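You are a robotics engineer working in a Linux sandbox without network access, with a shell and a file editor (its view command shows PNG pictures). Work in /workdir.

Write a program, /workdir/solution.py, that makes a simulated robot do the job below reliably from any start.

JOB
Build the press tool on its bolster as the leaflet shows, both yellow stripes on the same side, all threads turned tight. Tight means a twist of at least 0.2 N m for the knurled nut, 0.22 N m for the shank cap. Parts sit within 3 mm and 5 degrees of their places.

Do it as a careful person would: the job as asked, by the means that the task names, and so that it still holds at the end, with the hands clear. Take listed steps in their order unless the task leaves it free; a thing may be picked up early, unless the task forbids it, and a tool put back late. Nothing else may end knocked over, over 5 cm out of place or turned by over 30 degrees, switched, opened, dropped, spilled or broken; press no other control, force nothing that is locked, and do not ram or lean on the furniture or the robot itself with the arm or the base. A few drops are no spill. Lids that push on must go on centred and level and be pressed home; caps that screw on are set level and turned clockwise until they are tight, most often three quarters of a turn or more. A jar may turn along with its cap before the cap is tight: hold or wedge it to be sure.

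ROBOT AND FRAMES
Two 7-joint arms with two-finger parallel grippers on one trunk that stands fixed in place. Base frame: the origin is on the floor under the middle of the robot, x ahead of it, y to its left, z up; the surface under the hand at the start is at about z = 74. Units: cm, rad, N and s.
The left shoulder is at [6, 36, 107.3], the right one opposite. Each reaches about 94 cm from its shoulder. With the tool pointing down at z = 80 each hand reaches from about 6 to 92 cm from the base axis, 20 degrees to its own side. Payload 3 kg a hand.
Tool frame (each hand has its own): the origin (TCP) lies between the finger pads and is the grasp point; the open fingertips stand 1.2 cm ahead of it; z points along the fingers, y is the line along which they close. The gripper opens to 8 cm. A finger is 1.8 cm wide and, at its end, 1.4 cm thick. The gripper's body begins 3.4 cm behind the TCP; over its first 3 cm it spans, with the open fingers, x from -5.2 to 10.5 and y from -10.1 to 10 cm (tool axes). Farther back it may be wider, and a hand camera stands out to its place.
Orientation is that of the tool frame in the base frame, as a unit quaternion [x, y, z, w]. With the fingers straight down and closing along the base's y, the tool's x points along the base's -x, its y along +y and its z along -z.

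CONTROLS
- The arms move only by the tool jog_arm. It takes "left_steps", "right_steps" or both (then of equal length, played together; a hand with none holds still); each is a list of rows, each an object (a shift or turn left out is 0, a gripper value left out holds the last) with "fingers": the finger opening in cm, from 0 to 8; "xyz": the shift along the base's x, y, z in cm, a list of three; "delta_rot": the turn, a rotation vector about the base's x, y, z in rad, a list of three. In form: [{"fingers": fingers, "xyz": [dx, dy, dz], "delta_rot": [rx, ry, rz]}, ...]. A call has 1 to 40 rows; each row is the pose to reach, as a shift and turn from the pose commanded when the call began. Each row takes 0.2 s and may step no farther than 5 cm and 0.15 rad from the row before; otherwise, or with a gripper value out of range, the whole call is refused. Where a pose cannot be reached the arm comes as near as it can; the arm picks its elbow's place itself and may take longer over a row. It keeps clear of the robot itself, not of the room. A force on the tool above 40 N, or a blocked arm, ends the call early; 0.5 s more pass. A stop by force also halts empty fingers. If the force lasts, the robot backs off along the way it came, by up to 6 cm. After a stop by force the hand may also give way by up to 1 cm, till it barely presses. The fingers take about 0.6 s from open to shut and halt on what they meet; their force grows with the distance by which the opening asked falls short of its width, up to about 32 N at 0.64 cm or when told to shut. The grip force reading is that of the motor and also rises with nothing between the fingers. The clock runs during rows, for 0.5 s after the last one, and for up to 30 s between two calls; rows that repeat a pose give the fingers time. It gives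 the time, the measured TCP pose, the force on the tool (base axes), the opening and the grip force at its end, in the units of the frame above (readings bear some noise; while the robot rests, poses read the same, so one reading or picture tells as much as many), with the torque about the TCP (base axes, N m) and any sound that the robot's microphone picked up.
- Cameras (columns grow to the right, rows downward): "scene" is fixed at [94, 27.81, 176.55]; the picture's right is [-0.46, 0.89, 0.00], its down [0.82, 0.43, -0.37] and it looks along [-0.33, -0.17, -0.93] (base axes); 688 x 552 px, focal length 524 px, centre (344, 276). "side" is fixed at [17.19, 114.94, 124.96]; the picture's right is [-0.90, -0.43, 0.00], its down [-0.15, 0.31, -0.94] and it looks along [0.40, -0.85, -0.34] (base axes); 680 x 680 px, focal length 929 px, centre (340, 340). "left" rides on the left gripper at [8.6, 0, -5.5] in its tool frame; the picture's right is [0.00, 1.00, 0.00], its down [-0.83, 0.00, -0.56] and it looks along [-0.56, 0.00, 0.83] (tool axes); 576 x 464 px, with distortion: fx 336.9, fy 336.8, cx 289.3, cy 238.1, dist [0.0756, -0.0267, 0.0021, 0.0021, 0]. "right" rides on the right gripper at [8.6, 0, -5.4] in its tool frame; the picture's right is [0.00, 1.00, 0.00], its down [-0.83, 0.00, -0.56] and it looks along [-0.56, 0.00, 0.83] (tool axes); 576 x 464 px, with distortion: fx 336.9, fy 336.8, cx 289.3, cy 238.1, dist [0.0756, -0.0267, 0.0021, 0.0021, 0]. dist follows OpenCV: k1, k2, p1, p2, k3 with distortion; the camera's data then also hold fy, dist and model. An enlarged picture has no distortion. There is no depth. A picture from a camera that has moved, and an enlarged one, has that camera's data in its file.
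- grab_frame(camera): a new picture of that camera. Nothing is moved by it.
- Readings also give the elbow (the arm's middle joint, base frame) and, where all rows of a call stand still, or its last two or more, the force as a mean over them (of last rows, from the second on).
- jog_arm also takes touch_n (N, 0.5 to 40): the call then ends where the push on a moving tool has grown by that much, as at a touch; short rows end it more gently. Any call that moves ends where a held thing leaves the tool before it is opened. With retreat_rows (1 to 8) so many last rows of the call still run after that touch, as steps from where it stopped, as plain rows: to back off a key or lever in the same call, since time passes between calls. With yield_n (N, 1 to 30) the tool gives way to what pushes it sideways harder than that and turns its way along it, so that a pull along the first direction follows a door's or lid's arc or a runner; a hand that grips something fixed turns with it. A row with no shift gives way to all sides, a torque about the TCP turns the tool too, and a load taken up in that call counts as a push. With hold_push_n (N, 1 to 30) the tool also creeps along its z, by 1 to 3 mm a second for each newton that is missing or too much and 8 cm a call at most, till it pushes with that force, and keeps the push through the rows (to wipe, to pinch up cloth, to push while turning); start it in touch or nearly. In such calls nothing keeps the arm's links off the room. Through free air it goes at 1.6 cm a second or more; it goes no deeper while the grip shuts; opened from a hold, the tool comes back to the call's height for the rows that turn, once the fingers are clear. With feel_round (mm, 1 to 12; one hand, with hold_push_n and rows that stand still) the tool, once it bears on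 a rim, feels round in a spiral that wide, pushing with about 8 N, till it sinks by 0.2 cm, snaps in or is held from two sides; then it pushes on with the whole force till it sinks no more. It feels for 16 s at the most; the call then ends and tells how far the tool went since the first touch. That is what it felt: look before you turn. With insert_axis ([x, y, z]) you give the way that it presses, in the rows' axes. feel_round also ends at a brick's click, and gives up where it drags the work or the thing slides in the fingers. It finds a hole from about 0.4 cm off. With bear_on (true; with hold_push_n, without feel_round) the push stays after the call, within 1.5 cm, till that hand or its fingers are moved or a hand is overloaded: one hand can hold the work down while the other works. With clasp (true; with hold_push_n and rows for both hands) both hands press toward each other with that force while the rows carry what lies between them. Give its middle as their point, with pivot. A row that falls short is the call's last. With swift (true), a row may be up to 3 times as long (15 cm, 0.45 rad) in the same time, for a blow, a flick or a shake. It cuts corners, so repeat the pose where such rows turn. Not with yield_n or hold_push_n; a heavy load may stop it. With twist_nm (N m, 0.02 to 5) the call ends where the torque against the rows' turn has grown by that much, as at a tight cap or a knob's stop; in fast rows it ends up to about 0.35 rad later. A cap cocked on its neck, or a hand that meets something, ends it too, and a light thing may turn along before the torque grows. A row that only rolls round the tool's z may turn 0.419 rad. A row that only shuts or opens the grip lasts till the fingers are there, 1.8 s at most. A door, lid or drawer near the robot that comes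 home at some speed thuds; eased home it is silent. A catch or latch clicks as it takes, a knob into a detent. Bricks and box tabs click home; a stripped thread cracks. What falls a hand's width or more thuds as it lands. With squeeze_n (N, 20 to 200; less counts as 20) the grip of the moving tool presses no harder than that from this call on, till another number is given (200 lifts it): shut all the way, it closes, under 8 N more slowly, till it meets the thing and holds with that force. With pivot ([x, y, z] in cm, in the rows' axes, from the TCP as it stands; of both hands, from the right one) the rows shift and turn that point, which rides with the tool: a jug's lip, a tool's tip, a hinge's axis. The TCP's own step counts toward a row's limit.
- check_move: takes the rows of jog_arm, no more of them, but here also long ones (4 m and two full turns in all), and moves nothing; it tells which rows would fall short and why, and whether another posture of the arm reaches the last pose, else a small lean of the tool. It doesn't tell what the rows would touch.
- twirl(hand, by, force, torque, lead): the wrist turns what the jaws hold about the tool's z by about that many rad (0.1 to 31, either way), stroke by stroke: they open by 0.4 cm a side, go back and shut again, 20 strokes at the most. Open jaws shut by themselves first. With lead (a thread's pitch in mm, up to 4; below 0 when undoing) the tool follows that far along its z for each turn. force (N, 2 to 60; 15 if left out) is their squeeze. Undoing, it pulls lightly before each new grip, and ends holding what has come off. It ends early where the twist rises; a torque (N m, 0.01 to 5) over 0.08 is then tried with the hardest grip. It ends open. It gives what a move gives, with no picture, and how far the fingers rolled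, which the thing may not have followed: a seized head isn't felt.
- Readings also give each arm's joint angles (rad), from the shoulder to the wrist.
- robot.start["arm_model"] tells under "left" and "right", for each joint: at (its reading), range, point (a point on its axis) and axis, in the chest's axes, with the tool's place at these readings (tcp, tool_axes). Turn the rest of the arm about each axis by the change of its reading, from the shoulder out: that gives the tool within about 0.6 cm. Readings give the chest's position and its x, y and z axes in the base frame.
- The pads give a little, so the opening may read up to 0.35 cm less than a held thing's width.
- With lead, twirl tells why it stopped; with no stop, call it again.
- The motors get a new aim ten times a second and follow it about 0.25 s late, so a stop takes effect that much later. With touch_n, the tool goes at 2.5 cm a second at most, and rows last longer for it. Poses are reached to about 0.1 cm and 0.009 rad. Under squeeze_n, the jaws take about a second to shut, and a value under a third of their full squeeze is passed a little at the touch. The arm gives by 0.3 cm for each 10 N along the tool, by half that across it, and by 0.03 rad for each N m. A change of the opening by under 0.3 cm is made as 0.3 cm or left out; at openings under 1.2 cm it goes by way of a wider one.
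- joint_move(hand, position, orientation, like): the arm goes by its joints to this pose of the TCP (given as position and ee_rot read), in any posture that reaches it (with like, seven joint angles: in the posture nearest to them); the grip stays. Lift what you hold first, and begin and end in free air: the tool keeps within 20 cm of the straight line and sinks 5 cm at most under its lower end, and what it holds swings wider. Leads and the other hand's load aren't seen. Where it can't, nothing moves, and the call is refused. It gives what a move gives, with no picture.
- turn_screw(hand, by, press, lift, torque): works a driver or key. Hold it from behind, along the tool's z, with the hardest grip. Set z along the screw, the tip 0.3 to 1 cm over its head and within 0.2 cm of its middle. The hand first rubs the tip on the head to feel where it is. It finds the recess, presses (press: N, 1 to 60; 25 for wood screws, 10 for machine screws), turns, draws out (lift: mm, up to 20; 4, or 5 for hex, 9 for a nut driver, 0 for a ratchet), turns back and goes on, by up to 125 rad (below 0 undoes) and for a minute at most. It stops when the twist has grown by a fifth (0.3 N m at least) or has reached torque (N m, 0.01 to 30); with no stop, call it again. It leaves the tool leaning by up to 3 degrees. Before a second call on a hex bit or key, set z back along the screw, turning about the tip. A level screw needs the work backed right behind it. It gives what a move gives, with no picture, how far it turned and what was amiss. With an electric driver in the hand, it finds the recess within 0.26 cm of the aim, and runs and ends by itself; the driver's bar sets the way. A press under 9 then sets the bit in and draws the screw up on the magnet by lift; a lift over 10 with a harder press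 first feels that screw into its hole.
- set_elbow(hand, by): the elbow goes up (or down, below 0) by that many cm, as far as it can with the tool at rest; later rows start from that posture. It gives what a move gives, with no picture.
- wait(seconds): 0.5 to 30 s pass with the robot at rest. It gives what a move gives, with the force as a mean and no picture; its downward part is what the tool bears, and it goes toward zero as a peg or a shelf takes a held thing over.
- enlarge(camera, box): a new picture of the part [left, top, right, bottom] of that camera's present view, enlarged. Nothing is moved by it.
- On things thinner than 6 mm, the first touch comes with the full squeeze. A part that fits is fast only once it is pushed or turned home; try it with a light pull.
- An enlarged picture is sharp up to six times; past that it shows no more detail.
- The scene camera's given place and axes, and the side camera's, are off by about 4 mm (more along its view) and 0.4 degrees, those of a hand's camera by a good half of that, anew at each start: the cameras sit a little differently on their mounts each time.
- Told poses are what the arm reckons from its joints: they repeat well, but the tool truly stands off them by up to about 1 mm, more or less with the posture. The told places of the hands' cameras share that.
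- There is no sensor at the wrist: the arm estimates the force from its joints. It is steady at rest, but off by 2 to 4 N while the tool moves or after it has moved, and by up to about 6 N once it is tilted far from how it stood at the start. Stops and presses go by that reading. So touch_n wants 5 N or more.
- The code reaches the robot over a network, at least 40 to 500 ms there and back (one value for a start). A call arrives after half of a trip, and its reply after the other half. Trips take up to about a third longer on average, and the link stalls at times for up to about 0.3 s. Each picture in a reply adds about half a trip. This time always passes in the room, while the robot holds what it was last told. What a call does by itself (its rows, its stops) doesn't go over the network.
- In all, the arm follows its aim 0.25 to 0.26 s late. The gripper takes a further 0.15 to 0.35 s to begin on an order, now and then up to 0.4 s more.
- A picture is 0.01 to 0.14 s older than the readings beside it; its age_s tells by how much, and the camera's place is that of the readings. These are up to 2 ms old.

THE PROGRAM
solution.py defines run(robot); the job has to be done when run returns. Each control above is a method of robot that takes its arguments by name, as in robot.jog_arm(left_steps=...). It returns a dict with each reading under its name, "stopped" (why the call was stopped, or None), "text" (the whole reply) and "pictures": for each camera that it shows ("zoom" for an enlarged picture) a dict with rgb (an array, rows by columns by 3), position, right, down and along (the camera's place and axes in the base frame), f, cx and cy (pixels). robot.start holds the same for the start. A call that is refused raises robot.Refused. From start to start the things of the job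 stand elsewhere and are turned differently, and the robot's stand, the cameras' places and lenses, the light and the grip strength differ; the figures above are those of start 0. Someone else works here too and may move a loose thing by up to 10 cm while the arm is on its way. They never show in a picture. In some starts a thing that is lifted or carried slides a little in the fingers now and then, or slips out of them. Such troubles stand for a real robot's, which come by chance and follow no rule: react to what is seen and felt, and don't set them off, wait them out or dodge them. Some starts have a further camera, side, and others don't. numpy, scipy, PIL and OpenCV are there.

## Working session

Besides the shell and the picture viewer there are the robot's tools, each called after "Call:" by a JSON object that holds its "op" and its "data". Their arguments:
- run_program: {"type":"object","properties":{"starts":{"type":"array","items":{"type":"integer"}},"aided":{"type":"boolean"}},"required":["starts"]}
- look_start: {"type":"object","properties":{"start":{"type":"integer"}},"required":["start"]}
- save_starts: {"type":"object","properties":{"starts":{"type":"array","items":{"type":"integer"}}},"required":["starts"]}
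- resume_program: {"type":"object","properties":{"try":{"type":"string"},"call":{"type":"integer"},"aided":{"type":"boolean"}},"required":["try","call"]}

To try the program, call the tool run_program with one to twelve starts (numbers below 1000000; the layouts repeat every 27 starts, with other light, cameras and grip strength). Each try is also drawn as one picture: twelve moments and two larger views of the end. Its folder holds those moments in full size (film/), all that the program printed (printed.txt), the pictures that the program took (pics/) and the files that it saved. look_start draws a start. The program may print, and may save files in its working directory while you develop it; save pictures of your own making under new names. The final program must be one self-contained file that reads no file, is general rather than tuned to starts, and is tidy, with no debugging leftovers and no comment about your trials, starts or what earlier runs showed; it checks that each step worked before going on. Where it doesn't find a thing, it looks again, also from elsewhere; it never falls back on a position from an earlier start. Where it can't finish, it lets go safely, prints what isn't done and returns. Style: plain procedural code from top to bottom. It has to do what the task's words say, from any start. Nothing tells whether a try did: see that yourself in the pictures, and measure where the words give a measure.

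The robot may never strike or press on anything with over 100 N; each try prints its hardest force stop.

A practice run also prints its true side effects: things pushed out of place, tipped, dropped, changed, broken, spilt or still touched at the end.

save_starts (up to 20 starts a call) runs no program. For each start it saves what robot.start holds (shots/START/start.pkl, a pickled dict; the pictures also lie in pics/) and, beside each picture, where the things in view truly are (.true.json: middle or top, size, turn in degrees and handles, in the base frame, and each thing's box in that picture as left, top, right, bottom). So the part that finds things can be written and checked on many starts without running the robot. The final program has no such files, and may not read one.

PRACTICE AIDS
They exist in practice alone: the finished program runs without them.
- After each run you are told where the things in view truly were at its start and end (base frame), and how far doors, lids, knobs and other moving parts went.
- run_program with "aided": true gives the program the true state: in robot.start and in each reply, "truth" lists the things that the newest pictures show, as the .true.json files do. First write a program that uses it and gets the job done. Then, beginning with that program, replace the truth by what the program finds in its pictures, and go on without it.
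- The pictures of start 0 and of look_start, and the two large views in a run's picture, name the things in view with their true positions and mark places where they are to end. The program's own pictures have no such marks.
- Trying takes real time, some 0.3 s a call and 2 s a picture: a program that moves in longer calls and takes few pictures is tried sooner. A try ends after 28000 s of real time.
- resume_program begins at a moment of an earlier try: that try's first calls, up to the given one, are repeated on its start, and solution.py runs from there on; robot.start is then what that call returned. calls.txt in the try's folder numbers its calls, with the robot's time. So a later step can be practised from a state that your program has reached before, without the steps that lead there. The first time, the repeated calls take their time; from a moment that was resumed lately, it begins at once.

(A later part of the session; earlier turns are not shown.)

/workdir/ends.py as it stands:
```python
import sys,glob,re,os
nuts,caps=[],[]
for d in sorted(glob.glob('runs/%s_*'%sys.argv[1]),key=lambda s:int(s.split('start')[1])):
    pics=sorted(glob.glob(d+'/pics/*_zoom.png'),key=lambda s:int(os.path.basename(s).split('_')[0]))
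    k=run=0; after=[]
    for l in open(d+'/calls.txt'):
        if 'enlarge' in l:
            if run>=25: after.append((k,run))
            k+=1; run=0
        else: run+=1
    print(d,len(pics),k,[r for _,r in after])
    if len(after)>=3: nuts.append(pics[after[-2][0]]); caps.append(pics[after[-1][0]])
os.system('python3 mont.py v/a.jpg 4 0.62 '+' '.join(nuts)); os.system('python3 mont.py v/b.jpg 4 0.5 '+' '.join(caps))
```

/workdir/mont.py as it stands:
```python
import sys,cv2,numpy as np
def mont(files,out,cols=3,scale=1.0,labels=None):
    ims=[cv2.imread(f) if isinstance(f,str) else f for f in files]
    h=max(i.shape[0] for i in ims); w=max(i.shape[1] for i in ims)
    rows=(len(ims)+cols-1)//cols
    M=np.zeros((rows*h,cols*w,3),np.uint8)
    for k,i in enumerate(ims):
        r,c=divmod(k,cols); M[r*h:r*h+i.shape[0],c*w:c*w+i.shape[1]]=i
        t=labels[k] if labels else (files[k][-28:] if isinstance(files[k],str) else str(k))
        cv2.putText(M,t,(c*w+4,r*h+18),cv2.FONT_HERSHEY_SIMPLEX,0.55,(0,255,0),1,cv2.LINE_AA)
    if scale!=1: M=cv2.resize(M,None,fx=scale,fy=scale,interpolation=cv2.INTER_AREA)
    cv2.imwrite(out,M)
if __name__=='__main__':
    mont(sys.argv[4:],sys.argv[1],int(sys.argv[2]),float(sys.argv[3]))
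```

Call:
{"op": "run_program", "data": {"starts": [1029,1035,1036,1037,1038,1039,1040,1041,1042,1043,1044,1045]}}

```text
start 1029: the program ran to its end; ended at 1549 s after 927 calls; force stops 0; side effects: none; picture: runs/074_start1029/film.png
truly, at the start (base frame, cm): die set bolster middle [77.5, -4.9, 77.5], turned 3.0 degrees; guide pillar middle [83.5, 24.0, 80.5], turned -94.0 degrees; dowel pin middle [82.9, 15.2, 77.1], turned -94.0 degrees; strip guide middle [71.9, 5.7, 74.4], turned 69.0 degrees; urethane spring middle [63.2, -27.1, 76.5], turned 61.0 degrees; guide pillar middle [83.2, 19.5, 80.5], turned -94.0 degrees; dowel pin middle [82.6, 11.6, 77.1], turned -94.0 degrees; strip guide middle [63.2, -1.6, 74.4], turned -134.0 degrees; urethane spring middle [56.2, -36.4, 76.5], turned 17.0 degrees; die plate middle [58.2, 27.5, 74.7], turned 157.0 degrees; stripper plate middle [72.2, -16.4, 74.5], turned 173.0 degrees; punch plate middle [88.0, -40.9, 75.4], turned 29.0 degrees; small die button middle [63.1, 12.0, 74.7], turned 112.0 degrees; thin punch middle [82.3, 8.0, 78.7], turned -94.0 degrees; large die button middle [83.4, 40.0, 74.7], turned 29.0 degrees; thick punch middle [82.1, 4.0, 78.7], turned -94.0 degrees
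truly, at the end (base frame, cm): die set bolster middle [77.4, -4.9, 77.5], turned 2.0 degrees; guide pillar middle [70.6, -5.1, 80.5], turned -116.0 degrees; dowel pin middle [80.1, -6.4, 77.1], turned 173.0 degrees; strip guide middle [80.0, -4.8, 78.2], turned 2.0 degrees; urethane spring middle [70.5, -5.1, 80.3], turned 76.0 degrees; guide pillar middle [84.2, -4.7, 80.5], turned -175.0 degrees; dowel pin middle [74.8, -6.6, 77.1], turned -108.0 degrees; strip guide middle [74.7, -5.0, 78.2], turned 2.0 degrees; urethane spring middle [84.2, -4.7, 80.3], turned 0.0 degrees; die plate middle [77.4, -4.9, 77.1], turned 2.0 degrees; stripper plate middle [77.4, -4.9, 79.1], turned 2.0 degrees; punch plate middle [77.3, -4.9, 84.2], turned 1.0 degrees; small die button middle [77.4, -6.1, 77.1], turned 24.0 degrees; thin punch middle [77.4, -6.1, 82.7], turned -101.0 degrees; large die button middle [77.3, -4.0, 77.1], turned 61.0 degrees; thick punch middle [77.3, -4.0, 82.7], turned -78.0 degrees
Trouble at the cap: stopped in row 8 (right hand): the held thing left the tool; the commanded pose is now the measured one
The press tool is built.

start 1035: the program ran to its end; ended at 1555 s after 859 calls; force stops 0; side effects: none; picture: runs/074_start1035/film.png
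truly, at the start (base frame, cm): die set bolster middle [67.7, 10.1, 77.5], turned 54.0 degrees; guide pillar middle [78.2, 50.7, 80.5], turned -100.0 degrees; dowel pin middle [76.7, 42.0, 77.1], turned -100.0 degrees; strip guide middle [64.3, 33.3, 74.4], turned -98.0 degrees; urethane spring middle [67.6, -36.4, 76.5], turned -10.0 degrees; guide pillar middle [77.5, 46.2, 80.5], turned -100.0 degrees; dowel pin middle [76.2, 38.4, 77.1], turned -100.0 degrees; strip guide middle [64.4, 52.5, 74.4], turned 5.0 degrees; urethane spring middle [68.2, -15.8, 76.5], turned 104.0 degrees; die plate middle [56.8, 45.7, 74.7], turned 30.0 degrees; stripper plate middle [50.5, 12.1, 74.5], turned 117.0 degrees; punch plate middle [84.3, -21.5, 75.4], turned 68.0 degrees; small die button middle [63.9, 38.4, 74.7], turned 152.0 degrees; thin punch middle [75.6, 34.9, 78.7], turned -100.0 degrees; large die button middle [55.4, 20.2, 74.7], turned 48.0 degrees; thick punch middle [74.9, 30.9, 78.7], turned -100.0 degrees
truly, at the end (base frame, cm): die set bolster middle [67.6, 10.1, 77.5], turned 50.0 degrees; guide pillar middle [72.0, 15.3, 80.5], turned -131.0 degrees; dowel pin middle [67.1, 7.0, 77.1], turned -68.0 degrees; strip guide middle [69.3, 12.2, 78.2], turned 51.0 degrees; urethane spring middle [72.0, 15.3, 80.3], turned 1.0 degrees; guide pillar middle [63.3, 4.9, 80.5], turned -129.0 degrees; dowel pin middle [70.6, 11.2, 77.1], turned 161.0 degrees; strip guide middle [65.9, 8.0, 78.2], turned 50.0 degrees; urethane spring middle [63.2, 4.9, 80.3], turned 124.0 degrees; die plate middle [67.6, 10.1, 77.1], turned 50.0 degrees; stripper plate middle [67.6, 10.1, 79.1], turned 50.0 degrees; punch plate middle [67.7, 10.1, 84.2], turned 49.0 degrees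; small die button middle [68.5, 9.3, 77.1], turned 62.0 degrees; thin punch middle [68.6, 9.4, 82.7], turned -92.0 degrees; large die button middle [66.9, 10.7, 77.1], turned -32.0 degrees; thick punch middle [67.0, 10.7, 82.7], turned -121.0 degrees
Trouble at the large button: the large button is not where it was
The press tool is built.

start 1036: the program ran to its end; ended at 1326 s after 817 calls; force stops 0; side effects: none; picture: runs/074_start1036/film.png
truly, at the start (base frame, cm): die set bolster middle [73.9, 5.4, 77.5], turned 141.0 degrees; guide pillar middle [72.5, 37.9, 80.5], turned -72.0 degrees; dowel pin middle [75.2, 29.6, 77.1], turned -72.0 degrees; strip guide middle [80.7, 49.0, 74.4], turned -101.0 degrees; urethane spring middle [52.7, 9.4, 76.5], turned -23.0 degrees; guide pillar middle [73.9, 33.7, 80.5], turned -72.0 degrees; dowel pin middle [76.3, 26.1, 77.1], turned -72.0 degrees; strip guide middle [63.3, 33.1, 74.4], turned -3.0 degrees; urethane spring middle [51.0, -24.0, 76.5], turned 47.0 degrees; die plate middle [64.0, 21.3, 74.7], turned -103.0 degrees; stripper plate middle [55.6, -34.3, 74.5], turned 151.0 degrees; punch plate middle [67.8, -18.3, 75.4], turned 177.0 degrees; small die button middle [58.2, -3.4, 74.7], turned -129.0 degrees; thin punch middle [77.5, 22.7, 78.7], turned -72.0 degrees; large die button middle [89.6, 32.9, 74.7], turned 171.0 degrees; thick punch middle [78.7, 18.9, 78.7], turned -72.0 degrees
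truly, at the end (base frame, cm): die set bolster middle [73.8, 5.4, 77.5], turned 140.0 degrees; guide pillar middle [79.0, 1.0, 80.5], turned -54.0 degrees; dowel pin middle [72.7, 8.3, 77.1], turned -178.0 degrees; strip guide middle [75.9, 3.7, 78.2], turned 140.0 degrees; urethane spring middle [68.6, 9.8, 80.3], turned -32.0 degrees; guide pillar middle [68.6, 9.8, 80.5], turned -91.0 degrees; dowel pin middle [76.9, 4.9, 77.1], turned -149.0 degrees; strip guide middle [71.7, 7.1, 78.2], turned 141.0 degrees; urethane spring middle [79.0, 1.0, 80.3], turned 117.0 degrees; die plate middle [73.8, 5.4, 77.1], turned 140.0 degrees; stripper plate middle [73.7, 5.4, 79.1], turned 141.0 degrees; punch plate middle [73.8, 5.4, 84.2], turned 139.0 degrees; small die button middle [74.5, 6.3, 77.1], turned -89.0 degrees; thin punch middle [74.5, 6.3, 82.7], turned -152.0 degrees; large die button middle [73.2, 4.7, 77.1], turned 151.0 degrees; thick punch middle [73.2, 4.7, 82.7], turned -81.0 degrees
The press tool is built.

start 1037: the program ran to its end; ended at 1576 s after 970 calls; force stops 0; side effects: none; picture: runs/074_start1037/film.png
truly, at the start (base frame, cm): die set bolster middle [74.6, -9.7, 77.5], turned -117.0 degrees; guide pillar middle [80.0, 25.8, 80.5], turned -86.0 degrees; dowel pin middle [80.6, 17.0, 77.1], turned -86.0 degrees; strip guide middle [76.3, 32.6, 74.4], turned -27.0 degrees; urethane spring middle [56.4, -5.9, 76.5], turned -63.0 degrees; guide pillar middle [80.3, 21.3, 80.5], turned -86.0 degrees; dowel pin middle [80.9, 13.4, 77.1], turned -86.0 degrees; strip guide middle [57.6, 8.8, 74.4], turned 64.0 degrees; urethane spring middle [60.3, -19.2, 76.5], turned -121.0 degrees; die plate middle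 [65.4, 26.4, 74.7], turned -142.0 degrees; stripper plate middle [87.5, -6.8, 74.5], turned -83.0 degrees; punch plate middle [88.8, -30.2, 75.4], turned 1.0 degrees; small die button middle [65.1, 15.8, 74.7], turned 160.0 degrees; thin punch middle [81.1, 9.8, 78.7], turned -86.0 degrees; large die button middle [64.2, 43.0, 74.7], turned 15.0 degrees; thick punch middle [81.4, 5.8, 78.7], turned -86.0 degrees
truly, at the end (base frame, cm): die set bolster middle [74.4, -9.8, 77.5], turned -119.0 degrees; guide pillar middle [71.0, -15.7, 80.5], turned -67.0 degrees; dowel pin middle [71.7, -11.3, 77.1], turned -161.0 degrees; strip guide middle [73.1, -12.1, 78.2], turned -119.0 degrees; urethane spring middle [71.0, -15.7, 80.3], turned -83.0 degrees; guide pillar middle [77.9, -3.9, 80.5], turned -67.0 degrees; dowel pin middle [74.4, -6.7, 77.1], turned -60.0 degrees; strip guide middle [75.7, -7.5, 78.2], turned -119.0 degrees; urethane spring middle [77.9, -3.9, 80.3], turned -109.0 degrees; die plate middle [74.4, -9.8, 77.1], turned -119.0 degrees; stripper plate middle [74.4, -9.8, 79.1], turned -119.0 degrees; punch plate middle [74.4, -9.8, 84.2], turned -121.0 degrees; small die button middle [73.4, -9.2, 77.1], turned 131.0 degrees; thin punch middle [73.4, -9.2, 82.7], turned -49.0 degrees; large die button middle [75.2, -10.3, 77.1], turned -35.0 degrees; thick punch middle [75.2, -10.2, 82.7], turned -70.0 degrees
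Trouble at the die plate: stopped in row 4 (right hand): the held thing left the tool; the commanded pose is now the measured one
Trouble at the guide: the guide is not where it was
The press tool is built.

start 1038: the program ran to its end; ended at 1226 s after 764 calls; force stops 0; side effects: none; picture: runs/074_start1038/film.png
truly, at the start (base frame, cm): die set bolster middle [62.3, 0.2, 77.5], turned -137.0 degrees; guide pillar middle [68.9, 32.6, 80.5], turned -56.0 degrees; dowel pin middle [73.9, 25.4, 77.1], turned -56.0 degrees; strip guide middle [76.7, 0.9, 74.4], turned -119.0 degrees; urethane spring middle [87.7, -31.2, 76.5], turned 67.0 degrees; guide pillar middle [71.4, 28.9, 80.5], turned -56.0 degrees; dowel pin middle [75.9, 22.4, 77.1], turned -56.0 degrees; strip guide middle [72.4, 46.5, 74.4], turned -5.0 degrees; urethane spring middle [68.5, -31.5, 76.5], turned 115.0 degrees; die plate middle [57.0, 28.7, 74.7], turned -55.0 degrees; stripper plate middle [54.6, -24.3, 74.5], turned -164.0 degrees; punch plate middle [78.5, -21.0, 75.4], turned 88.0 degrees; small die button middle [62.1, 19.4, 74.7], turned 66.0 degrees; thin punch middle [77.9, 19.4, 78.7], turned -56.0 degrees; large die button middle [61.2, -12.1, 74.7], turned 179.0 degrees; thick punch middle [80.2, 16.1, 78.7], turned -56.0 degrees
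truly, at the end (base frame, cm): die set bolster middle [62.3, 0.1, 77.5], turned -139.0 degrees; guide pillar middle [67.5, 4.5, 80.5], turned -80.0 degrees; dowel pin middle [59.3, -0.4, 77.1], turned -28.0 degrees; strip guide middle [60.3, -1.6, 78.2], turned -139.0 degrees; urethane spring middle [57.1, -4.3, 80.3], turned 128.0 degrees; guide pillar middle [57.2, -4.3, 80.5], turned -102.0 degrees; dowel pin middle [63.3, 3.1, 77.1], turned -68.0 degrees; strip guide middle [64.4, 1.9, 78.2], turned -139.0 degrees; urethane spring middle [67.5, 4.6, 80.3], turned 145.0 degrees; die plate middle [62.3, 0.1, 77.1], turned -139.0 degrees; stripper plate middle [62.4, 0.1, 79.1], turned -139.0 degrees; punch plate middle [62.3, 0.1, 84.2], turned -140.0 degrees; small die button middle [61.5, 1.0, 77.1], turned -13.0 degrees; thin punch middle [61.6, 1.1, 82.7], turned -51.0 degrees; large die button middle [62.9, -0.6, 77.1], turned 151.0 degrees; thick punch middle [62.9, -0.6, 82.7], turned -77.0 degrees
The press tool is built.

start 1039: the program ran to its end; ended at 1225 s after 773 calls; force stops 0; side effects: none; picture: runs/074_start1039/film.png
truly, at the start (base frame, cm): die set bolster middle [60.7, 16.6, 77.5], turned 89.0 degrees; guide pillar middle [81.0, 48.7, 80.5], turned -89.0 degrees; dowel pin middle [81.2, 39.9, 77.1], turned -89.0 degrees; strip guide middle [63.9, 52.2, 74.4], turned 41.0 degrees; urethane spring middle [65.9, -25.4, 76.5], turned -76.0 degrees; guide pillar middle [81.1, 44.2, 80.5], turned -89.0 degrees; dowel pin middle [81.3, 36.3, 77.1], turned -89.0 degrees; strip guide middle [72.3, 54.5, 74.4], turned 94.0 degrees; urethane spring middle [61.5, 4.1, 76.5], turned -14.0 degrees; die plate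 middle [68.7, 41.0, 74.7], turned -77.0 degrees; stripper plate middle [80.2, -8.5, 74.5], turned 165.0 degrees; punch plate middle [62.1, -14.8, 75.4], turned -26.0 degrees; small die button middle [82.0, 13.3, 74.7], turned -67.0 degrees; thin punch middle [81.4, 32.7, 78.7], turned -89.0 degrees; large die button middle [67.2, 31.4, 74.7], turned -151.0 degrees; thick punch middle [81.5, 28.7, 78.7], turned -89.0 degrees
truly, at the end (base frame, cm): die set bolster middle [60.7, 16.7, 77.5], turned 88.0 degrees; guide pillar middle [61.0, 23.5, 80.5], turned -108.0 degrees; dowel pin middle [62.4, 19.3, 77.1], turned 19.0 degrees; strip guide middle [60.8, 19.4, 78.2], turned 88.0 degrees; urethane spring middle [60.3, 9.8, 80.3], turned -48.0 degrees; guide pillar middle [60.3, 9.9, 80.5], turned -107.0 degrees; dowel pin middle [62.2, 13.9, 77.1], turned -142.0 degrees; strip guide middle [60.6, 13.9, 78.2], turned 88.0 degrees; urethane spring middle [61.0, 23.5, 80.3], turned -36.0 degrees; die plate middle [60.7, 16.7, 77.1], turned 88.0 degrees; stripper plate middle [60.7, 16.7, 79.1], turned 88.0 degrees; punch plate middle [60.7, 16.7, 84.2], turned 86.0 degrees; small die button middle [61.9, 16.6, 77.1], turned -140.0 degrees; thin punch middle [61.9, 16.6, 82.7], turned -38.0 degrees; large die button middle [59.8, 16.7, 77.1], turned 168.0 degrees; thick punch middle [59.7, 16.7, 82.7], turned -103.0 degrees
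The press tool is built.

start 1040: the program ran to its end; ended at 1483 s after 797 calls; force stops 0; side effects: none; picture: runs/074_start1040/film.png
truly, at the start (base frame, cm): die set bolster middle [75.2, 6.9, 77.5], turned 56.0 degrees; guide pillar middle [85.0, 41.8, 80.5], turned -91.0 degrees; dowel pin middle [84.9, 33.0, 77.1], turned -91.0 degrees; strip guide middle [56.1, 10.1, 74.4], turned -85.0 degrees; urethane spring middle [58.1, -15.6, 76.5], turned -104.0 degrees; guide pillar middle [84.9, 37.3, 80.5], turned -91.0 degrees; dowel pin middle [84.8, 29.4, 77.1], turned -91.0 degrees; strip guide middle [74.6, 39.4, 74.4], turned 3.0 degrees; urethane spring middle [83.1, -17.2, 76.5], turned -115.0 degrees; die plate middle [71.7, 25.5, 74.7], turned -71.0 degrees; stripper plate middle [74.4, -9.1, 74.5], turned -180.0 degrees; punch plate middle [92.4, -25.4, 75.4], turned -174.0 degrees; small die button middle [55.2, 25.6, 74.7], turned 40.0 degrees; thin punch middle [84.8, 25.8, 78.7], turned -91.0 degrees; large die button middle [54.5, 21.2, 74.7], turned -63.0 degrees; thick punch middle [84.8, 21.8, 78.7], turned -91.0 degrees
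truly, at the end (base frame, cm): die set bolster middle [75.3, 7.0, 77.5], turned 54.0 degrees; guide pillar middle [79.3, 12.4, 80.5], turned -118.0 degrees; dowel pin middle [78.1, 8.2, 77.1], turned -8.0 degrees; strip guide middle [73.7, 4.8, 78.2], turned 54.0 degrees; urethane spring middle [71.2, 1.5, 80.3], turned -89.0 degrees; guide pillar middle [71.2, 1.5, 80.5], turned -131.0 degrees; dowel pin middle [75.0, 3.8, 77.1], turned -56.0 degrees; strip guide middle [76.9, 9.2, 78.2], turned 54.0 degrees; urethane spring middle [79.3, 12.4, 80.3], turned -43.0 degrees; die plate middle [75.2, 7.0, 77.1], turned 54.0 degrees; stripper plate middle [75.3, 7.0, 79.1], turned 54.0 degrees; punch plate middle [75.3, 7.0, 84.2], turned 53.0 degrees; small die button middle [76.2, 6.3, 77.1], turned -25.0 degrees; thin punch middle [76.2, 6.2, 82.7], turned -88.0 degrees; large die button middle [74.5, 7.5, 77.1], turned -129.0 degrees; thick punch middle [74.5, 7.5, 82.7], turned -106.0 degrees
The press tool is built.

start 1041: the program ran to its end; ended at 1453 s after 869 calls; force stops 0; side effects: none; picture: runs/074_start1041/film.png
truly, at the start (base frame, cm): die set bolster middle [72.0, 18.5, 77.5], turned 0.0 degrees; guide pillar middle [79.0, 47.3, 80.5], turned -99.0 degrees; dowel pin middle [77.6, 38.6, 77.1], turned -99.0 degrees; strip guide middle [86.1, 50.5, 74.4], turned 9.0 degrees; urethane spring middle [68.1, 6.0, 76.5], turned -13.0 degrees; guide pillar middle [78.3, 42.8, 80.5], turned -99.0 degrees; dowel pin middle [77.0, 35.0, 77.1], turned -99.0 degrees; strip guide middle [62.6, 31.4, 74.4], turned -114.0 degrees; urethane spring middle [79.6, 6.7, 76.5], turned -76.0 degrees; die plate middle [64.1,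 60.8, 74.7], turned -37.0 degrees; stripper plate middle [67.7, -0.8, 74.5], turned 2.0 degrees; punch plate middle [79.1, -10.5, 75.4], turned -90.0 degrees; small die button middle [53.2, 49.3, 74.7], turned -17.0 degrees; thin punch middle [76.5, 31.5, 78.7], turned -99.0 degrees; large die button middle [54.9, 43.4, 74.7], turned 123.0 degrees; thick punch middle [75.8, 27.5, 78.7], turned -99.0 degrees
truly, at the end (base frame, cm): die set bolster middle [72.0, 18.4, 77.5], turned -1.0 degrees; guide pillar middle [78.8, 18.2, 80.5], turned -121.0 degrees; dowel pin middle [74.7, 16.8, 77.1], turned -102.0 degrees; strip guide middle [74.7, 18.4, 78.2], turned -1.0 degrees; urethane spring middle [65.2, 18.6, 80.3], turned -3.0 degrees; guide pillar middle [65.2, 18.6, 80.5], turned -106.0 degrees; dowel pin middle [69.3, 16.9, 77.1], turned 130.0 degrees; strip guide middle [69.3, 18.5, 78.2], turned -1.0 degrees; urethane spring middle [78.9, 18.3, 80.3], turned -78.0 degrees; die plate middle [72.0, 18.4, 77.1], turned -1.0 degrees; stripper plate middle [72.0, 18.4, 79.1], turned -1.0 degrees; punch plate middle [72.0, 18.4, 84.2], turned -2.0 degrees; small die button middle [72.0, 17.3, 77.1], turned 11.0 degrees; thin punch middle [72.0, 17.3, 82.7], turned -149.0 degrees; large die button middle [72.0, 19.4, 77.1], turned 163.0 degrees; thick punch middle [72.1, 19.3, 82.7], turned -102.0 degrees
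Trouble at the stripper: stopped in row 5 (left hand): the held thing left the tool; the commanded pose is now the measured one
The press tool is built.

start 1042: the program ran to its end; ended at 1680 s after 854 calls; force stops 0; side effects: none; picture: runs/074_start1042/film.png
truly, at the start (base frame, cm): die set bolster middle [76.1, 0.4, 77.5], turned -173.0 degrees; guide pillar middle [77.2, 39.8, 80.5], turned -95.0 degrees; dowel pin middle [76.4, 31.0, 77.1], turned -95.0 degrees; strip guide middle [87.1, 36.6, 74.4], turned 108.0 degrees; urethane spring middle [58.0, -4.2, 76.5], turned 70.0 degrees; guide pillar middle [76.8, 35.3, 80.5], turned -95.0 degrees; dowel pin middle [76.1, 27.4, 77.1], turned -95.0 degrees; strip guide middle [63.7, 25.8, 74.4], turned -169.0 degrees; urethane spring middle [50.5, -1.1, 76.5], turned -33.0 degrees; die plate middle [51.0, 17.5, 74.7], turned -73.0 degrees; stripper plate middle [59.7, 3.8, 74.5], turned -37.0 degrees; punch plate middle [73.0, -17.8, 75.4], turned 50.0 degrees; small die button middle [60.0, 20.2, 74.7], turned 73.0 degrees; thin punch middle [75.8, 23.8, 78.7], turned -95.0 degrees; large die button middle [51.0, 5.3, 74.7], turned 115.0 degrees; thick punch middle [75.5, 19.9, 78.7], turned -95.0 degrees
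truly, at the end (base frame, cm): die set bolster middle [76.0, 0.3, 77.5], turned -177.0 degrees; guide pillar middle [69.2, 0.0, 80.5], turned -123.0 degrees; dowel pin middle [73.2, 1.7, 77.1], turned -59.0 degrees; strip guide middle [73.3, 0.2, 78.2], turned -177.0 degrees; urethane spring middle [69.2, 0.0, 80.3], turned 62.0 degrees; guide pillar middle [82.8, 0.6, 80.5], turned -78.0 degrees; dowel pin middle [78.6, 2.1, 77.1], turned -107.0 degrees; strip guide middle [78.7, 0.5, 78.2], turned -177.0 degrees; urethane spring middle [82.8, 0.6, 80.3], turned 21.0 degrees; die plate middle [76.0, 0.3, 77.1], turned -177.0 degrees; stripper plate middle [76.0, 0.3, 79.1], turned -177.0 degrees; punch plate middle [76.0, 0.3, 84.2], turned -178.0 degrees; small die button middle [76.0, 1.5, 77.1], turned 136.0 degrees; thin punch middle [75.9, 1.5, 82.7], turned -128.0 degrees; large die button middle [76.0, -0.6, 77.1], turned 28.0 degrees; thick punch middle [76.0, -0.6, 82.7], turned -88.0 degrees
The press tool is built.

start 1043: the program ran to its end; ended at 1439 s after 825 calls; force stops 0; side effects: none; picture: runs/074_start1043/film.png
truly, at the start (base frame, cm): die set bolster middle [68.9, 4.8, 77.5], turned 127.0 degrees; guide pillar middle [81.3, 41.1, 80.5], turned -86.0 degrees; dowel pin middle [81.9, 32.3, 77.1], turned -86.0 degrees; strip guide middle [51.0, 18.9, 74.4], turned 43.0 degrees; urethane spring middle [76.4, -35.4, 76.5], turned 147.0 degrees; guide pillar middle [81.6, 36.6, 80.5], turned -86.0 degrees; dowel pin middle [82.1, 28.7, 77.1], turned -86.0 degrees; strip guide middle [70.4, 32.0, 74.4], turned 162.0 degrees; urethane spring middle [69.8, -38.3, 76.5], turned -77.0 degrees; die plate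 middle [69.3, 41.4, 74.7], turned 86.0 degrees; stripper plate middle [48.4, -5.5, 74.5], turned -80.0 degrees; punch plate middle [51.9, -26.3, 75.4], turned 103.0 degrees; small die button middle [57.1, -0.5, 74.7], turned -56.0 degrees; thin punch middle [82.3, 25.1, 78.7], turned -86.0 degrees; large die button middle [51.6, 29.7, 74.7], turned -158.0 degrees; thick punch middle [82.6, 21.1, 78.7], turned -86.0 degrees
truly, at the end (base frame, cm): die set bolster middle [68.8, 4.7, 77.5], turned 127.0 degrees; guide pillar middle [64.8, 10.2, 80.5], turned -127.0 degrees; dowel pin middle [68.5, 7.8, 77.1], turned 169.0 degrees; strip guide middle [67.2, 6.8, 78.2], turned 127.0 degrees; urethane spring middle [64.8, 10.2, 80.3], turned -175.0 degrees; guide pillar middle [72.8, -0.8, 80.5], turned -108.0 degrees; dowel pin middle [71.7, 3.5, 77.1], turned -164.0 degrees; strip guide middle [70.4, 2.5, 78.2], turned 127.0 degrees; urethane spring middle [72.8, -0.8, 80.3], turned -42.0 degrees; die plate middle [68.8, 4.7, 77.1], turned 127.0 degrees; stripper plate middle [68.8, 4.6, 79.1], turned 127.0 degrees; punch plate middle [68.8, 4.7, 84.2], turned 126.0 degrees; small die button middle [69.7, 5.4, 77.1], turned -30.0 degrees; thin punch middle [69.8, 5.3, 82.7], turned -176.0 degrees; large die button middle [68.1, 4.2, 77.1], turned -162.0 degrees; thick punch middle [68.1, 4.1, 82.7], turned -105.0 degrees
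Trouble at the die plate: the die plate is not where it was
The press tool is built.

start 1044: the program ran to its end; ended at 1516 s after 883 calls; force stops 0; side effects: none; picture: runs/074_start1044/film.png
truly, at the start (base frame, cm): die set bolster middle [79.7, 10.1, 77.5], turned -91.0 degrees; guide pillar middle [81.2, 44.9, 80.5], turned -108.0 degrees; dowel pin middle [78.6, 36.5, 77.1], turned -108.0 degrees; strip guide middle [67.5, 43.1, 74.4], turned -34.0 degrees; urethane spring middle [75.2, -32.9, 76.5], turned 104.0 degrees; guide pillar middle [79.9, 40.6, 80.5], turned -108.0 degrees; dowel pin middle [77.5, 33.1, 77.1], turned -108.0 degrees; strip guide middle [55.6, 19.9, 74.4], turned 29.0 degrees; urethane spring middle [74.3, -17.5, 76.5], turned -78.0 degrees; die plate middle [59.3, 31.9, 74.7], turned 131.0 degrees; stripper plate middle [72.4, -7.0, 74.5], turned 141.0 degrees; punch plate middle [83.3, -15.0, 75.4], turned -100.0 degrees; small die button middle [88.4, 22.2, 74.7], turned -29.0 degrees; thin punch middle [76.4, 29.6, 78.7], turned -108.0 degrees; large die button middle [62.3, -7.3, 74.7], turned 57.0 degrees; thick punch middle [75.2, 25.8, 78.7], turned -108.0 degrees
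truly, at the end (base frame, cm): die set bolster middle [79.7, 10.1, 77.5], turned -92.0 degrees; guide pillar middle [79.4, 3.4, 80.5], turned -91.0 degrees; dowel pin middle [78.0, 7.5, 77.1], turned 25.0 degrees; strip guide middle [79.8, 12.8, 78.2], turned -92.0 degrees; urethane spring middle [79.4, 3.3, 80.3], turned 102.0 degrees; guide pillar middle [80.0, 16.9, 80.5], turned -106.0 degrees; dowel pin middle [78.2, 12.9, 77.1], turned -154.0 degrees; strip guide middle [79.6, 7.5, 78.2], turned -91.0 degrees; urethane spring middle [80.0, 16.9, 80.3], turned 20.0 degrees; die plate middle [79.7, 10.1, 77.1], turned -92.0 degrees; stripper plate middle [79.7, 10.1, 79.1], turned -91.0 degrees; punch plate middle [79.7, 10.2, 84.2], turned -93.0 degrees; small die button middle [78.5, 10.1, 77.1], turned 39.0 degrees; thin punch middle [78.5, 10.2, 82.7], turned -61.0 degrees; large die button middle [80.6, 10.1, 77.1], turned 76.0 degrees; thick punch middle [80.6, 10.1, 82.7], turned -84.0 degrees
Trouble at the guide: the guide is not where it was
The press tool is built.

start 1045: the program ran to its end; ended at 1280 s after 773 calls; force stops 0; side effects: none; picture: runs/074_start1045/film.png
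truly, at the start (base frame, cm): die set bolster middle [71.6, 14.4, 77.5], turned -99.0 degrees; guide pillar middle [79.1, 52.7, 80.5], turned -85.0 degrees; dowel pin middle [79.9, 43.9, 77.1], turned -85.0 degrees; strip guide middle [60.8, 55.1, 74.4], turned -154.0 degrees; urethane spring middle [85.0, -22.0, 76.5], turned -100.0 degrees; guide pillar middle [79.5, 48.2, 80.5], turned -85.0 degrees; dowel pin middle [80.3, 40.3, 77.1], turned -85.0 degrees; strip guide middle [51.0, 43.6, 74.4], turned 86.0 degrees; urethane spring middle [60.4, 9.1, 76.5], turned -120.0 degrees; die plate middle [62.7, 38.6, 74.7], turned 156.0 degrees; stripper plate middle [61.3, -11.2, 74.5], turned -29.0 degrees; punch plate middle [78.1, -8.7, 75.4], turned -55.0 degrees; small die button middle [80.7, 13.3, 74.7], turned 150.0 degrees; thin punch middle [80.6, 36.7, 78.7], turned -85.0 degrees; large die button middle [62.6, 30.6, 74.7], turned 96.0 degrees; thick punch middle [81.0, 32.7, 78.7], turned -85.0 degrees
truly, at the end (base frame, cm): die set bolster middle [71.6, 14.4, 77.5], turned -101.0 degrees; guide pillar middle [70.2, 7.7, 80.5], turned -118.0 degrees; dowel pin middle [69.5, 12.0, 77.1], turned 9.0 degrees; strip guide middle [72.2, 17.0, 78.2], turned -101.0 degrees; urethane spring middle [70.2, 7.7, 80.3], turned -31.0 degrees; guide pillar middle [73.1, 21.0, 80.5], turned -96.0 degrees; dowel pin middle [70.6, 17.3, 77.1], turned -151.0 degrees; strip guide middle [71.1, 11.7, 78.2], turned -101.0 degrees; urethane spring middle [73.1, 21.0, 80.3], turned -114.0 degrees; die plate middle [71.6, 14.4, 77.1], turned -101.0 degrees; stripper plate middle [71.6, 14.3, 79.1], turned -101.0 degrees; punch plate middle [71.6, 14.3, 84.2], turned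 -103.0 degrees; small die button middle [70.4, 14.6, 77.1], turned 100.0 degrees; thin punch middle [70.5, 14.6, 82.7], turned -51.0 degrees; large die button middle [72.5, 14.2, 77.1], turned 45.0 degrees; thick punch middle [72.5, 14.1, 82.7], turned -102.0 degrees
The press tool is built.
```

```bash
cd /workdir && python3 ends.py 074; cmp solution.py final_v5.py && cmp solution.py runs/074_start1045/solution.py && echo same; grep -n -E "open\(|pickle|truth|#D|imwrite|note\(" solution.py; python3 -m pyflakes solution.py 2>&1 | head
```

```text
runs/074_start1029 176 176 [28, 26, 64, 91, 51]
runs/074_start1035 185 185 [68, 68, 56]
runs/074_start1036 159 159 [64, 76, 50]
runs/074_start1037 220 220 [25, 61, 63, 45]
runs/074_start1038 159 159 [55, 56, 42]
runs/074_start1039 159 159 [64, 63, 48]
runs/074_start1040 162 162 [55, 58, 43]
runs/074_start1041 189 189 [64, 72, 51]
runs/074_start1042 162 162 [87, 58, 44]
runs/074_start1043 186 186 [62, 59, 45]
runs/074_start1044 186 186 [74, 81, 58]
runs/074_start1045 162 162 [65, 64, 50]
same
python3.13: No module named pyflakes
```

View /workdir/v/a.jpg

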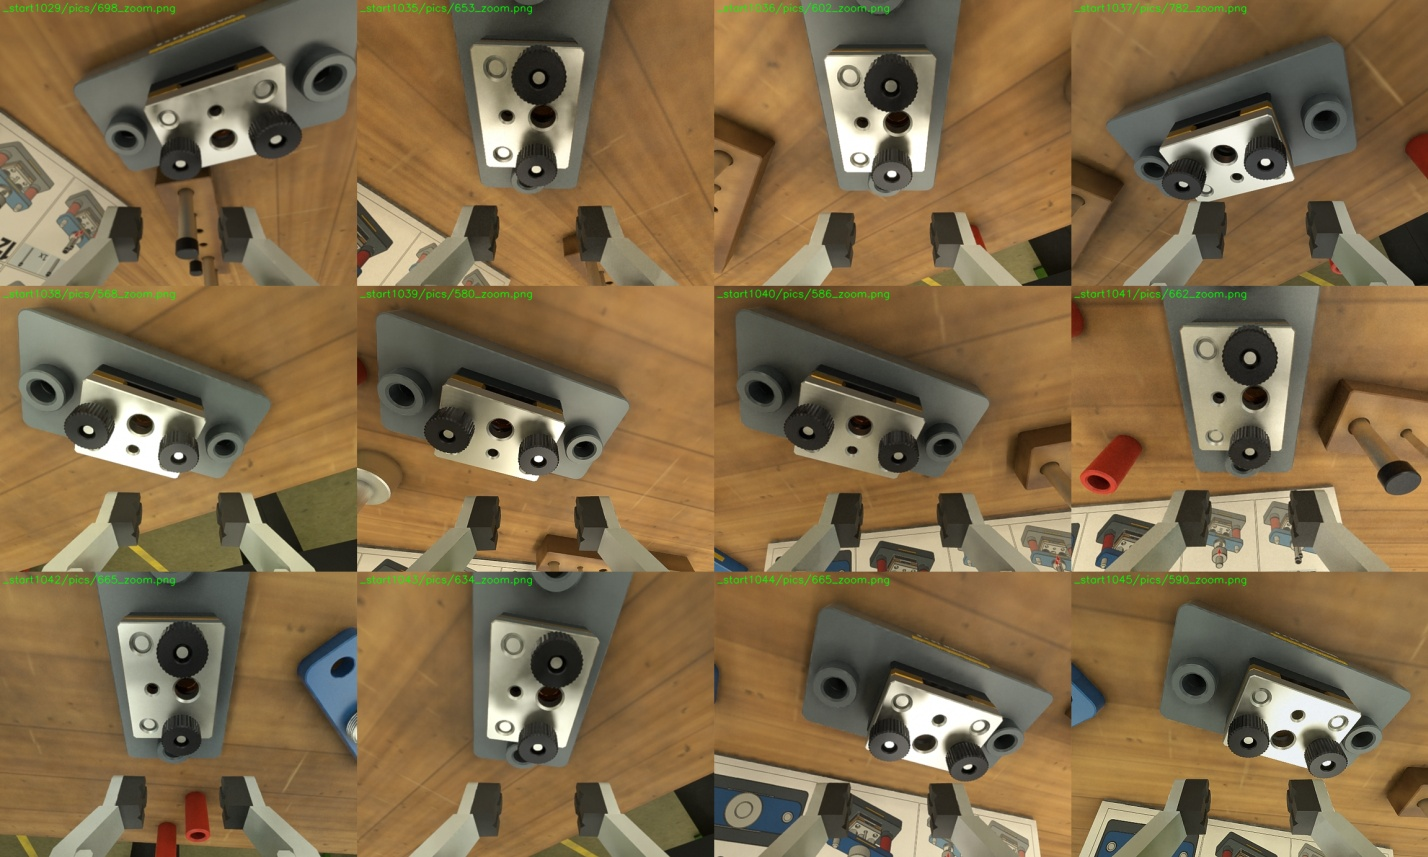

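View /workdir/v/b.jpg

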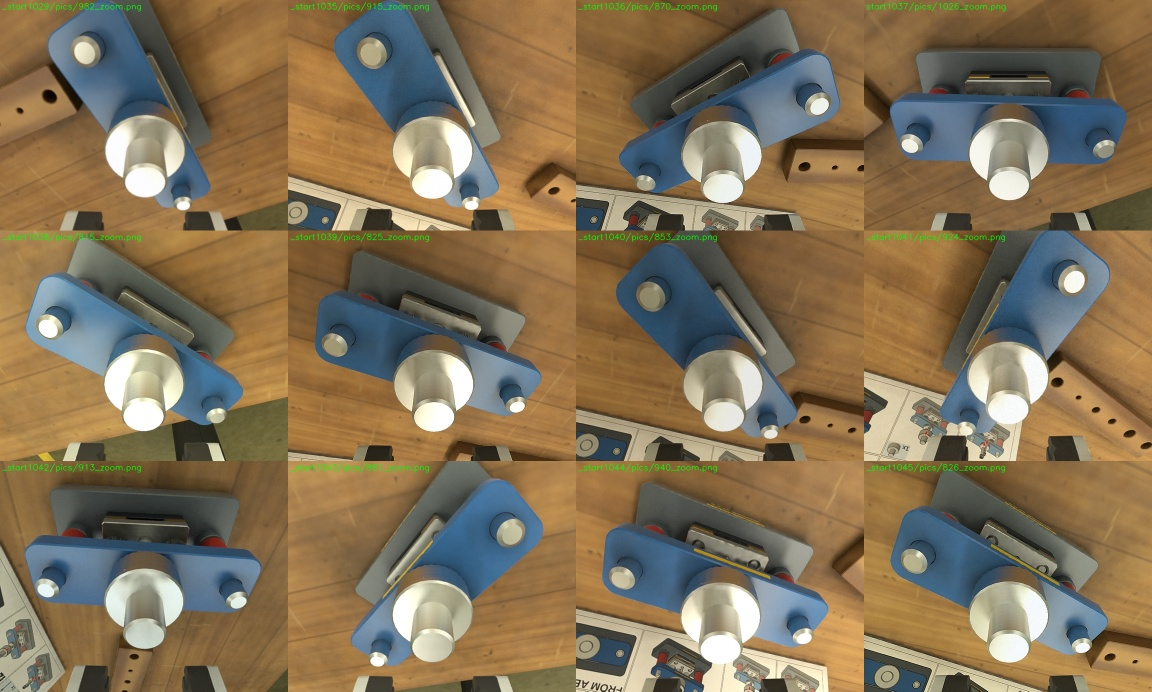

